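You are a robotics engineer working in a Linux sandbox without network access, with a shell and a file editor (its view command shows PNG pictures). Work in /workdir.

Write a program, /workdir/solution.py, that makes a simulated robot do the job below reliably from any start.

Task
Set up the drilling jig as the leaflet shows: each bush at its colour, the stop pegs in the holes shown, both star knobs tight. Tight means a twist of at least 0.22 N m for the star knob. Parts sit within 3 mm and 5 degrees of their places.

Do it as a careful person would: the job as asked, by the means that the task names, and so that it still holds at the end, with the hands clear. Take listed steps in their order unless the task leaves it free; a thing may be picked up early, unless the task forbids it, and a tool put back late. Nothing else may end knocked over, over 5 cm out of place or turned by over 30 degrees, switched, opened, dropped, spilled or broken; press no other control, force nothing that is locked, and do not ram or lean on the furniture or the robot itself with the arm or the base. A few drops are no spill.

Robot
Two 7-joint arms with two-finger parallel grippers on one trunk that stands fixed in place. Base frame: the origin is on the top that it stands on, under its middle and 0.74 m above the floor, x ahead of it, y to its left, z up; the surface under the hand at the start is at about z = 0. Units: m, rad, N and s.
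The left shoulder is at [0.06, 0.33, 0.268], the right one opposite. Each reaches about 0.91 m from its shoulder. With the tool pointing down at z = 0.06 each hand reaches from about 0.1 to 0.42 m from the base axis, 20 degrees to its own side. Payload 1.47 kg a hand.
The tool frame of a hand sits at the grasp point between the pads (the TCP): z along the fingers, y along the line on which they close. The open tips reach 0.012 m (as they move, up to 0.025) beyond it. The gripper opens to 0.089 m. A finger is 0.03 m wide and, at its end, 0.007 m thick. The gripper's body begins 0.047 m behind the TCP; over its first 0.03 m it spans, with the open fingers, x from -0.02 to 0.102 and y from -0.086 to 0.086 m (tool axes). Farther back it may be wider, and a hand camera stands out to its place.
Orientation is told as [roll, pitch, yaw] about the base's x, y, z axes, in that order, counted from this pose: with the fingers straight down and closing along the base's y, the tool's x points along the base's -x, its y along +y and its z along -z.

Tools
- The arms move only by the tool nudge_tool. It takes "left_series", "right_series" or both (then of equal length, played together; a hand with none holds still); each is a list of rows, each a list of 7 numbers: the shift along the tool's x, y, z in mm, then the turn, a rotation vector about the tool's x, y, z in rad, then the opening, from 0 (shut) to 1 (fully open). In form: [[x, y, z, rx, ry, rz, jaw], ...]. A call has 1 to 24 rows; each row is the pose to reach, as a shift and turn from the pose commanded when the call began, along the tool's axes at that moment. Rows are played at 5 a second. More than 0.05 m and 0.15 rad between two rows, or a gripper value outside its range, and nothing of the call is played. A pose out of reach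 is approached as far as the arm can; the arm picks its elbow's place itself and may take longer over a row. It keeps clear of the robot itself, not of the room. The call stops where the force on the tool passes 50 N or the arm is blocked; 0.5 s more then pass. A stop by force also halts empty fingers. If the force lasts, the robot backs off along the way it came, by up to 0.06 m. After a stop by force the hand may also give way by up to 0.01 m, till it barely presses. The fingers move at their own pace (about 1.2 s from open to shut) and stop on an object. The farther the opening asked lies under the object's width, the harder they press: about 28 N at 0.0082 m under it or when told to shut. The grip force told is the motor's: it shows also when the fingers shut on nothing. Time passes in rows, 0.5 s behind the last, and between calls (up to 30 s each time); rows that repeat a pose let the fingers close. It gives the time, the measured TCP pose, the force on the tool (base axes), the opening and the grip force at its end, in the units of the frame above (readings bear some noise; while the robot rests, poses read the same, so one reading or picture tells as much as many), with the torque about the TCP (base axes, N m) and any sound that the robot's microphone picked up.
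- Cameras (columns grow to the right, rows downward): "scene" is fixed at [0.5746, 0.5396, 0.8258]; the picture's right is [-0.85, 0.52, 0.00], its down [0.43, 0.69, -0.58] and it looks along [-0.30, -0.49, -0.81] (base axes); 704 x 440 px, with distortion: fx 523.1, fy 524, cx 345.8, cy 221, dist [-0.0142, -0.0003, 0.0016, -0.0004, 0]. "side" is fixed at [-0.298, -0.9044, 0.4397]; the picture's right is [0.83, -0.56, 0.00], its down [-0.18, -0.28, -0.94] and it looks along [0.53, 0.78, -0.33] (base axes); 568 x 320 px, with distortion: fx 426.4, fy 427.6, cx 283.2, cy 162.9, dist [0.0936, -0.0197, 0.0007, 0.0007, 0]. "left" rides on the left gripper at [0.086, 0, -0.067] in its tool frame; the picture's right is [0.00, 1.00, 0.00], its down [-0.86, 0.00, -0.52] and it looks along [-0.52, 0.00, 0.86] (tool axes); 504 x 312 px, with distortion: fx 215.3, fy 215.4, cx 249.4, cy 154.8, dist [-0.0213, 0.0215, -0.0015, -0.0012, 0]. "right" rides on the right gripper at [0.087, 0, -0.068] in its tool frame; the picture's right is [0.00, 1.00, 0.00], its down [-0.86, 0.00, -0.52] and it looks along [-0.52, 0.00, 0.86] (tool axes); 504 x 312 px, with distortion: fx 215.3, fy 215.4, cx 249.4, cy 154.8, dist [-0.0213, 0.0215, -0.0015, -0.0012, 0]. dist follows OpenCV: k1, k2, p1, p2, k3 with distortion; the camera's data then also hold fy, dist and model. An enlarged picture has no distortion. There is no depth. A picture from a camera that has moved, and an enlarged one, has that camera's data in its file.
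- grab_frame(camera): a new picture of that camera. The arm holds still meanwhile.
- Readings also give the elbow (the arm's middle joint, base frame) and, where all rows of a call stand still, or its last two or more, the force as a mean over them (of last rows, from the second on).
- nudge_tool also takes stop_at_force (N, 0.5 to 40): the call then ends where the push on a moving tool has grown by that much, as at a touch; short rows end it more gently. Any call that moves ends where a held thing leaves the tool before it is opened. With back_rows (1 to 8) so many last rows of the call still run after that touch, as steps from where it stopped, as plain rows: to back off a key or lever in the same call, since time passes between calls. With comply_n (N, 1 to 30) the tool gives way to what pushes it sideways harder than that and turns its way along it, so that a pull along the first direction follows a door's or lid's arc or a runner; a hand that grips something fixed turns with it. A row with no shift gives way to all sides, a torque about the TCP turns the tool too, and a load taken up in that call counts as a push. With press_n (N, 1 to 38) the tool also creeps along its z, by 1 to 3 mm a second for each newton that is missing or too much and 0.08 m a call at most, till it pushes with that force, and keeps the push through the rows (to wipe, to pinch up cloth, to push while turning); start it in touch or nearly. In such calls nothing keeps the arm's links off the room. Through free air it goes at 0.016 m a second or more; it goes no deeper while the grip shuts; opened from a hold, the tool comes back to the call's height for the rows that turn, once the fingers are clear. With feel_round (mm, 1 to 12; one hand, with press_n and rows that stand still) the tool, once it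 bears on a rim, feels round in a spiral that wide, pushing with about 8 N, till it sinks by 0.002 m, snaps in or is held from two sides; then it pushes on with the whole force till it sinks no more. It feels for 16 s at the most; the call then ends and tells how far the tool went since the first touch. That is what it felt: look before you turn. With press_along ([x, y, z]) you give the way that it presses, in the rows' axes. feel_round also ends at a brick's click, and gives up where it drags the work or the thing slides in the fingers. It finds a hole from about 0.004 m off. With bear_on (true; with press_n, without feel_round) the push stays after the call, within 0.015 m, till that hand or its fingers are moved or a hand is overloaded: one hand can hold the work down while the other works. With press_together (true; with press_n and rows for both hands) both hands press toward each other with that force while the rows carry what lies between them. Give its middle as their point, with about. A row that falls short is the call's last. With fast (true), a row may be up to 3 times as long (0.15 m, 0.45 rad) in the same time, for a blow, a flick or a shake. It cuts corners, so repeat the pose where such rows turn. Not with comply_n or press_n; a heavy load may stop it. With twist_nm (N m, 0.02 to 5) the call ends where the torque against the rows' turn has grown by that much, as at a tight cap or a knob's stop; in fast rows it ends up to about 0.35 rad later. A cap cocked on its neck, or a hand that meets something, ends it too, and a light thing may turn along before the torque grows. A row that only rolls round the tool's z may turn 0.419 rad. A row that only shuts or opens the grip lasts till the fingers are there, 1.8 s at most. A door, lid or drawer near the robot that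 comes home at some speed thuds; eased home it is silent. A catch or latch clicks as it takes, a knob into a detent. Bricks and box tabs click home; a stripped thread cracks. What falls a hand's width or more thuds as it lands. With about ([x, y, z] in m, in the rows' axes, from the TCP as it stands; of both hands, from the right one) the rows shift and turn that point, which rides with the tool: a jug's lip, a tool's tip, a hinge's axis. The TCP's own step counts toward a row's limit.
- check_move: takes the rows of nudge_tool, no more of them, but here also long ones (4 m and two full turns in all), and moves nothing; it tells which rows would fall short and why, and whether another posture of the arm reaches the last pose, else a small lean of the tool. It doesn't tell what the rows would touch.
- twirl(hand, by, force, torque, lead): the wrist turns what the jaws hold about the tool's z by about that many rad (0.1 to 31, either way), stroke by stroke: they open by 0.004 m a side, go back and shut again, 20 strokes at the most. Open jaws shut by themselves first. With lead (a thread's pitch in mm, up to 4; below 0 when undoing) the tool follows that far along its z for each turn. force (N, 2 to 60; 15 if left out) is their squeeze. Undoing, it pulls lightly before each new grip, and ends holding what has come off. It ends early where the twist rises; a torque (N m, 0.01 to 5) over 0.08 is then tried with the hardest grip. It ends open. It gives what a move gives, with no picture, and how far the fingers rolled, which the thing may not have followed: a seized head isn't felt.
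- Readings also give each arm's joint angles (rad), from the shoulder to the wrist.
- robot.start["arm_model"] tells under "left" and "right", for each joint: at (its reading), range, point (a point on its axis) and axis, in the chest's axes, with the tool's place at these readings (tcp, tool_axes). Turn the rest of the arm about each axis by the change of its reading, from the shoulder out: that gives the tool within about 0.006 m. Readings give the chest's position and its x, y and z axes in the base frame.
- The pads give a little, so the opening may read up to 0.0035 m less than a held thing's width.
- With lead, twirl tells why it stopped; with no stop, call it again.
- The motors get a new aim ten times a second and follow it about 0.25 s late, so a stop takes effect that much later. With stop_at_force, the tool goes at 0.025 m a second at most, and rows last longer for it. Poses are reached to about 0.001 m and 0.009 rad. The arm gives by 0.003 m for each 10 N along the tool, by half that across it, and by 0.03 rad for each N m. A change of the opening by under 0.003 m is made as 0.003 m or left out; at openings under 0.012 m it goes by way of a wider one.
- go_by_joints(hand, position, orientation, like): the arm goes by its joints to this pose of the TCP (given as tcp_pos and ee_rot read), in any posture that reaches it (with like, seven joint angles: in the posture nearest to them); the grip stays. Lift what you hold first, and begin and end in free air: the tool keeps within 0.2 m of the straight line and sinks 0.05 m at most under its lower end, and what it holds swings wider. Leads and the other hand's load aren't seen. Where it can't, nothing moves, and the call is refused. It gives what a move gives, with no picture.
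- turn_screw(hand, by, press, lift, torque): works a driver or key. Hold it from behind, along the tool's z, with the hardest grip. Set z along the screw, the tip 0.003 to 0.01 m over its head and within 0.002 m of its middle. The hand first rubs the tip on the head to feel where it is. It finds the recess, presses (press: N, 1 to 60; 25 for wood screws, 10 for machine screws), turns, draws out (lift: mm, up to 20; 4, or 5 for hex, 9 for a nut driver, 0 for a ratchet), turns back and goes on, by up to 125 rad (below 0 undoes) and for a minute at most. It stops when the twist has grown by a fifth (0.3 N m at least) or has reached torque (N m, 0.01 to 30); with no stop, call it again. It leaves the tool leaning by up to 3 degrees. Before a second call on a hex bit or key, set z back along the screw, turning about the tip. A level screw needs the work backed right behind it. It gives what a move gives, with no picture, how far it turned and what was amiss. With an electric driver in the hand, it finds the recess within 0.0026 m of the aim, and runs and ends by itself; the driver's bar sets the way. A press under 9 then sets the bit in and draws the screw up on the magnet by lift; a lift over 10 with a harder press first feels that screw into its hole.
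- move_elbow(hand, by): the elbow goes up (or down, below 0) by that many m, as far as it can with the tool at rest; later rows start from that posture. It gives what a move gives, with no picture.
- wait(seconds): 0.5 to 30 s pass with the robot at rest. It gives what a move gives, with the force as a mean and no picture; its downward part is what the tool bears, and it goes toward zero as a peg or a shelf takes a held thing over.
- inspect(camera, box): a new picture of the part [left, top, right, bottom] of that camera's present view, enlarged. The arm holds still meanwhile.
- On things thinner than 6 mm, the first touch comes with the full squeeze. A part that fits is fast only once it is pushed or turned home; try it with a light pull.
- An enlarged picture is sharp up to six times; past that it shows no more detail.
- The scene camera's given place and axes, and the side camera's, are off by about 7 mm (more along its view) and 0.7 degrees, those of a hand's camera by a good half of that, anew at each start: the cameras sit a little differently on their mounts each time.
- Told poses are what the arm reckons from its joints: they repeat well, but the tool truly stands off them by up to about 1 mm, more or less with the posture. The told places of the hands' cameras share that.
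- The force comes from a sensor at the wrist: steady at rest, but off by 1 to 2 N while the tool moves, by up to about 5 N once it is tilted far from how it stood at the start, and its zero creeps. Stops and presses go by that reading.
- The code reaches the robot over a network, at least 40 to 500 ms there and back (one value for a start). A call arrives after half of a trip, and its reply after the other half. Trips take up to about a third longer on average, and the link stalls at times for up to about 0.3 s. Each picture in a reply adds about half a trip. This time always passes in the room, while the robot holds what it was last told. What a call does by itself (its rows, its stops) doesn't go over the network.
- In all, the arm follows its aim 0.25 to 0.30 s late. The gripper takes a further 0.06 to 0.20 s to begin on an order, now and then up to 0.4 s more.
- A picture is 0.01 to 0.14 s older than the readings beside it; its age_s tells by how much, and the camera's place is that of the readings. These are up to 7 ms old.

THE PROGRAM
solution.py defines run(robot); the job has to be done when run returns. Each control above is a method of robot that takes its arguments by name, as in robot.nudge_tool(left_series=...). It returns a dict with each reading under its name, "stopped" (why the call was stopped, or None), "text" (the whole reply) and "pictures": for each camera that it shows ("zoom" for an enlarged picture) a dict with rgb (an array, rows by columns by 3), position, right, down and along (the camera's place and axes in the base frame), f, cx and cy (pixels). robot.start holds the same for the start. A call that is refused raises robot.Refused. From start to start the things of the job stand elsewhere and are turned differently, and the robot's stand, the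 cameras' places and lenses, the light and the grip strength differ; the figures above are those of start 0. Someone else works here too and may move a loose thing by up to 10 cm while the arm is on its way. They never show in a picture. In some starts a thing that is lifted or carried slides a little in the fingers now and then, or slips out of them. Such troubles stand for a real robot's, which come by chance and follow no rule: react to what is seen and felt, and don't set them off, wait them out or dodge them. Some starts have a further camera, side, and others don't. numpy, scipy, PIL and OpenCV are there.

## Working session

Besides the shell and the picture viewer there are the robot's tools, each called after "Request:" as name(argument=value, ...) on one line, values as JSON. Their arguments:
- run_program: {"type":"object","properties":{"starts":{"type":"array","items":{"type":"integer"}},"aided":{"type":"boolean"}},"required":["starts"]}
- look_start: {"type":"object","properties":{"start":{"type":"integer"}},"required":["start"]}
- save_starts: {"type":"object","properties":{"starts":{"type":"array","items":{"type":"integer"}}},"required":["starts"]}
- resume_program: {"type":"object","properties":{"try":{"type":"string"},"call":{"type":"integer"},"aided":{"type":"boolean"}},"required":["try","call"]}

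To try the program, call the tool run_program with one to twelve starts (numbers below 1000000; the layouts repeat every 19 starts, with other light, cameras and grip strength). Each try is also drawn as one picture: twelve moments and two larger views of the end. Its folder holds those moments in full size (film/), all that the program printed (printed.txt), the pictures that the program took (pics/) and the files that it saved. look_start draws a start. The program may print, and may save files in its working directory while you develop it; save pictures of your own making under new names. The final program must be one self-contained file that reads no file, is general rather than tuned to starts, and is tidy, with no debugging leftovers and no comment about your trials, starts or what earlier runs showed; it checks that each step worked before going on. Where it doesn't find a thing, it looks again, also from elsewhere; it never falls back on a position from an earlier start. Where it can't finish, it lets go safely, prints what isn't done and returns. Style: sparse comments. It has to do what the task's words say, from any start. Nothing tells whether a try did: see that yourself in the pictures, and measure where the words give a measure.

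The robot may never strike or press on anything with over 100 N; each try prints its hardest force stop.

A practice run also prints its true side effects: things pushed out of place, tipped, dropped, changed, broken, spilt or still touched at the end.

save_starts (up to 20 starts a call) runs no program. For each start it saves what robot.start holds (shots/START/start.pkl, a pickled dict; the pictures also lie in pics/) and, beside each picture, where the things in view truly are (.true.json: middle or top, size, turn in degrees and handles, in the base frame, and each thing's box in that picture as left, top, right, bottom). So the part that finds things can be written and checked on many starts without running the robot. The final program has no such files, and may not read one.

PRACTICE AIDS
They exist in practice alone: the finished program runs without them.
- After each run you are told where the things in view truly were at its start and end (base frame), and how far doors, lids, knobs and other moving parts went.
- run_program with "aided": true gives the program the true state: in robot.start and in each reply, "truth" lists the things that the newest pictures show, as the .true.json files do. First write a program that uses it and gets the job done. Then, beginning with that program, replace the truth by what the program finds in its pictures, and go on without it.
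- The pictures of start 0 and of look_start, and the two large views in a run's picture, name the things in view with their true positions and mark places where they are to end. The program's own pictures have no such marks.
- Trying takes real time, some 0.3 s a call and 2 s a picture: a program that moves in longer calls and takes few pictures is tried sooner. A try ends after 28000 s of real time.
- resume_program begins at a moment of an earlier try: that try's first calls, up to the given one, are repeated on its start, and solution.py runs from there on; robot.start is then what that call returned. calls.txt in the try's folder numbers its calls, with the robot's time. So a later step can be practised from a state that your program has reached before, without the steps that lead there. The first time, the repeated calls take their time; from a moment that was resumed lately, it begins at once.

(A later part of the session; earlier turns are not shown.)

```bash
cd /workdir && for d in runs/031_start*; do echo == $d; grep 'twirl' $d/log.txt | cut -c1-330 | grep -i 'torque' ; done | head -50; echo; grep -n -i 'start [0-9]\|trial\|earlier run\|layout\|debug\|todo' solution.py
```

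```text
== runs/031_start269
   #362 l twirl 38.2s t=666.0 0 {'by': 12.0, 'force': 20, 'torque': 0.4, 'lead': 1.25} p [364.9 149.4 102.6] F [-0.8  0.8  0.1] gap 58.4 fingers rolled: 12.008 | strokes: 5
   #365 l twirl 41.1s t=715.8 0 {'by': 12.0, 'force': 20, 'torque': 0.4, 'lead': 1.25} p [365.2 150.  101. ] F [-0.8  0.5  0.1] gap 55.6 fingers rolled: 12.008 | strokes: 5
   #368 l twirl 43.3s t=765.0 0 {'by': 12.0, 'force': 20, 'torque': 0.4, 'lead': 1.25} p [365.2 150.2  98.9] F [-0.8  0.5  0.1] gap 58.0 fingers rolled: 12.008 | strokes: 5
   #371 l twirl 31.6s t=786.7 0 {'by': 12.0, 'force': 20, 'torque': 0.4, 'lead': 1.25} p [365.3 149.7  97.7] F [-1.1  0.4 -0.1] gap 56.8 fingers rolled: 1.1 | strokes: 3 | stopped: the twist at the wrist rose to the torque asked for
>> twirl the twist at the wrist rose to the torque asked for 1.1 [-0.227 -0.38  -0.343]
   #374 l twirl 29.3s t=804.4 0 {'by': 12.0, 'force': 20, 'torque': 0.4, 'lead': 1.25} p [365.3 149.8  97.7] F [-1.   0.6 -0.2] gap 55.6 fingers rolled: 0.175 | strokes: 2 | stopped: the twist at the wrist rose to the torque asked for
>> twirl the twist at the wrist rose to the torque asked for 0.175 [-0.211 -0.069 -0.344]
   #412 r twirl 38.4s t=901.4 0 {'by': 12.0, 'force': 20, 'torque': 0.4, 'lead': 1.25} p [365.2 -49.8 102.8] F [0.3 0.  0.3] gap 58.4 fingers rolled: 12.008 | strokes: 5
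   #415 r twirl 36.4s t=950.8 0 {'by': 12.0, 'force': 20, 'torque': 0.4, 'lead': 1.25} p [365.9 -50.2  99.3] F [0.2 0.2 0.5] gap 51.6 fingers rolled: 12.008 | strokes: 5
   #418 r twirl 43.3s t=1000.1 0 {'by': 12.0, 'force': 20, 'torque': 0.4, 'lead': 1.25} p [365.1 -49.9  97.7] F [0.4 0.4 0.1] gap 58.8 fingers rolled: 12.008 | strokes: 5
   #421 r twirl 24.7s t=1021.3 0 {'by': 12.0, 'force': 20, 'torque': 0.4, 'lead': 1.25} p [364.9 -49.4  97.4] F [ 0.8  0.2 -0.1] gap 51.6 fingers rolled: 0.716 | strokes: 2 | stopped: the twist at the wrist rose to the torque asked for
>> twirl the twist at the wrist rose to the torque asked for 0.716 [-0.63   0.849 -0.667]
   #424 r twirl 23.7s t=1036.5 0 {'by': 12.0, 'force': 20, 'torque': 0.4, 'lead': 1.25} p [365.2 -49.7  97.6] F [0.5 0.3 0.3] gap 54.8 fingers rolled: 0.017 | strokes: 2 | stopped: the twist at the wrist rose to the torque asked for
>> twirl the twist at the wrist rose to the torque asked for 0.017 [-0.139  0.414 -0.468]
== runs/031_start270
   #332 l twirl 37.9s t=565.6 0 {'by': 12.0, 'force': 20, 'torque': 0.4, 'lead': 1.25} p [364.9 149.8 103. ] F [-0.3  0.2 -0.2] gap 58.4 fingers rolled: 12.008 | strokes: 5
   #335 l twirl 40.5s t=614.6 0 {'by': 12.0, 'force': 20, 'torque': 0.4, 'lead': 1.25} p [365.  149.5 100.1] F [-0.4  0.1  0. ] gap 54.8 fingers rolled: 12.008 | strokes: 5
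   #338 l twirl 43.2s t=663.2 0 {'by': 12.0, 'force': 20, 'torque': 0.4, 'lead': 1.25} p [365.1 150.2  97.4] F [-0.4  0.1  0. ] gap 58.4 fingers rolled: 12.008 | strokes: 5
   #341 l twirl 24.2s t=684.0 0 {'by': 12.0, 'force': 20, 'torque': 0.4, 'lead': 1.25} p [364.8 149.9  96.9] F [-0.4  0.1  0.1] gap 54.4 fingers rolled: 0.82 | strokes: 2 | stopped: the twist at the wrist rose to the torque asked for
>> twirl the twist at the wrist rose to the torque asked for 0.82 [-0.584 -0.149 -0.932]
   #344 l twirl 24.7s t=698.6 0 {'by': 12.0, 'force': 20, 'torque': 0.4, 'lead': 1.25} p [365.5 150.8  96.8] F [-0.8  0.2  0. ] gap 53.6 fingers rolled: 0.0 | strokes: 2 | stopped: the twist at the wrist rose to the torque asked for
>> twirl the twist at the wrist rose to the torque asked for 0.0 [ 0.031  0.832 -1.032]
   #382 r twirl 37.3s t=789.8 0 {'by': 12.0, 'force': 20, 'torque': 0.4, 'lead': 1.25} p [365.2 -49.4 102.5] F [ 0.4  1.1 -0.3] gap 58.4 fingers rolled: 12.008 | strokes: 5
   #385 r twirl 41.8s t=839.2 0 {'by': 12.0, 'force': 20, 'torque': 0.4, 'lead': 1.25} p [364.9 -49.4 101.2] F [0.6 1.  0. ] gap 51.7 fingers rolled: 12.008 | strokes: 5
   #388 r twirl 42.4s t=888.0 0 {'by': 12.0, 'force': 20, 'torque': 0.4, 'lead': 1.25} p [365.5 -49.7  99. ] F [0.5 1.2 0.2] gap 60.1 fingers rolled: 12.008 | strokes: 5
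   #391 r twirl 28.3s t=909.4 0 {'by': 12.0, 'force': 20, 'torque': 0.4, 'lead': 1.25} p [365.1 -49.7  98.5] F [0.6 1.5 0.2] gap 52.7 fingers rolled: 0.716 | strokes: 2 | stopped: the twist at the wrist rose to the torque asked for
>> twirl the twist at the wrist rose to the torque asked for 0.716 [0.167 0.518 0.828]
   #394 r twirl 26.8s t=923.8 0 {'by': 12.0, 'force': 20, 'torque': 0.4, 'lead': 1.25} p [365.  -49.3  98.1] F [0.7 1.  0.3] gap 52.7 fingers rolled: 0.0 | strokes: 2 | stopped: the twist at the wrist rose to the torque asked for
>> twirl the twist at the wrist rose to the torque asked for 0.0 [0.09  1.035 0.43 ]
== runs/031_start272
   #349 l twirl 37.4s t=628.3 0 {'by': 12.0, 'force': 20, 'torque': 0.4, 'lead': 1.25} p [365.1 250.4 102.3] F [ 0.1 -0.3  0.4] gap 58.5 fingers rolled: 12.008 | strokes: 5
   #352 l twirl 42.9s t=677.5 0 {'by': 12.0, 'force': 20, 'torque': 0.4, 'lead': 1.25} p [365.6 250.8 100.6] F [ 0.1 -0.2  0. ] gap 51.5 fingers rolled: 12.008 | strokes: 5
   #355 l twirl 45.0s t=727.0 0 {'by': 12.0, 'force': 20, 'torque': 0.4, 'lead': 1.25} p [365.1 250.5  97.4] F [ 0.3 -0.1  0.2] gap 58.7 fingers rolled: 12.008 | strokes: 5
   #358 l twirl 29.6s t=747.5 0 {'by': 12.0, 'force': 20, 'torque': 0.4, 'lead': 1.25} p [365.4 250.7  97. ] F [ 0.  -0.1  0.2] gap 51.5 fingers rolled: 0.698 | strokes: 2 | stopped: the twist at the wrist rose to the torque asked for
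>> twirl the twist at the wrist rose to the torque asked for 0.698 [-0.373  0.811 -1.186]
   #361 l twirl 31.1s t=762.5 0 {'by': 12.0, 'force': 20, 'torque': 0.4, 'lead': 1.25} p [364.7 249.9  96.9] F [0.2 0.1 0.1] gap 53.5 fingers rolled: 0.017 | strokes: 2 | stopped: the twist at the wrist rose to the torque asked for
>> twirl the twist at the wrist rose to the torque asked for 0.017 [-1.342 -0.179 -1.285]
   #399 r twirl 41.3s t=855.2 0 {'by': 12.0, 'force': 20, 'torque': 0.4, 'lead': 1.25} p [365.1  50.1 103.2] F [ 0.  -0.2  0.4] gap 57.3 fingers rolled: 12.008 | strokes: 5
   #402 r twirl 37.7s t=904.4 0 {'by': 12.0, 'force': 20, 'torque': 0.4, 'lead': 1.25} p [365.2  50.  100.1] F [ 0.2 -0.2  0.2] gap 57.5 fingers rolled: 12.008 | strokes: 5
   #405 r twirl 43.1s t=954.2 0 {'by': 12.0, 'force': 20, 'torque': 0.4, 'lead': 1.25} p [365.9  49.6  98. ] F [ 0.4 -0.3  0.2] gap 57.3 fingers rolled: 12.008 | strokes: 5
   #408 r twirl 28.2s t=976.4 0 {'by': 12.0, 'force': 20, 'torque': 0.4, 'lead': 1.25} p [365.9  49.3  98.1] F [0.5 0.  0.5] gap 56.8 fingers rolled: 0.698 | strokes: 2 | stopped: the twist at the wrist rose to the torque asked for
>> twirl the twist at the wrist rose to the torque asked for 0.698 [ 0.353 -0.739 -0.031]
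   #411 r twirl 25.0s t=992.0 0 {'by': 12.0, 'force': 20, 'torque': 0.4, 'lead': 1.25} p [365.2  50.4  97.8] F [ 0.3 -0.2 -0.1] gap 53.5 fingers rolled: 0.017 | strokes: 2 | stopped: the twist at the wrist rose to the torque asked for
>> twirl the twist at the wrist rose to the torque asked for 0.017 [-0.44   0.366 -0.332]
== runs/031_start273
   #388 l twirl 33.8s t=736.8 0 {'by': 12.0, 'force': 20, 'torque': 0.4, 'lead': 1.25} p [364.9 250.7  97.9] F [-0.3  0.5 -0.5] gap 58.4 fingers rolled: 12.008 | strokes: 5
   #391 l twirl 37.9s t=786.7 0 {'by': 12.0, 'force': 20, 'torque': 0.4, 'lead': 1.25} p [365.  250.3  95. ] F [-0.5  0.7 -0.2] gap 51.6 fingers rolled: 12.008 | strokes: 5
   #394 l twirl 39.2s t=836.1 0 {'by': 12.0, 'force': 20, 'torque': 0.4, 'lead': 1.25} p [364.5 249.9  91.6] F [-0.1  0.3 -0.3] gap 58.4 fingers rolled: 12.008 | strokes: 5
   #397 l twirl 26.2s t=857.4 0 {'by': 12.0, 'force': 20, 'torque': 0.4, 'lead': 1.25} p [365.4 250.7  91.5] F [-0.3  0.6 -0.4] gap 51.6 fingers rolled: 0.524 | strokes: 2 | stopped: the twist at the wrist rose to the torque asked for
```

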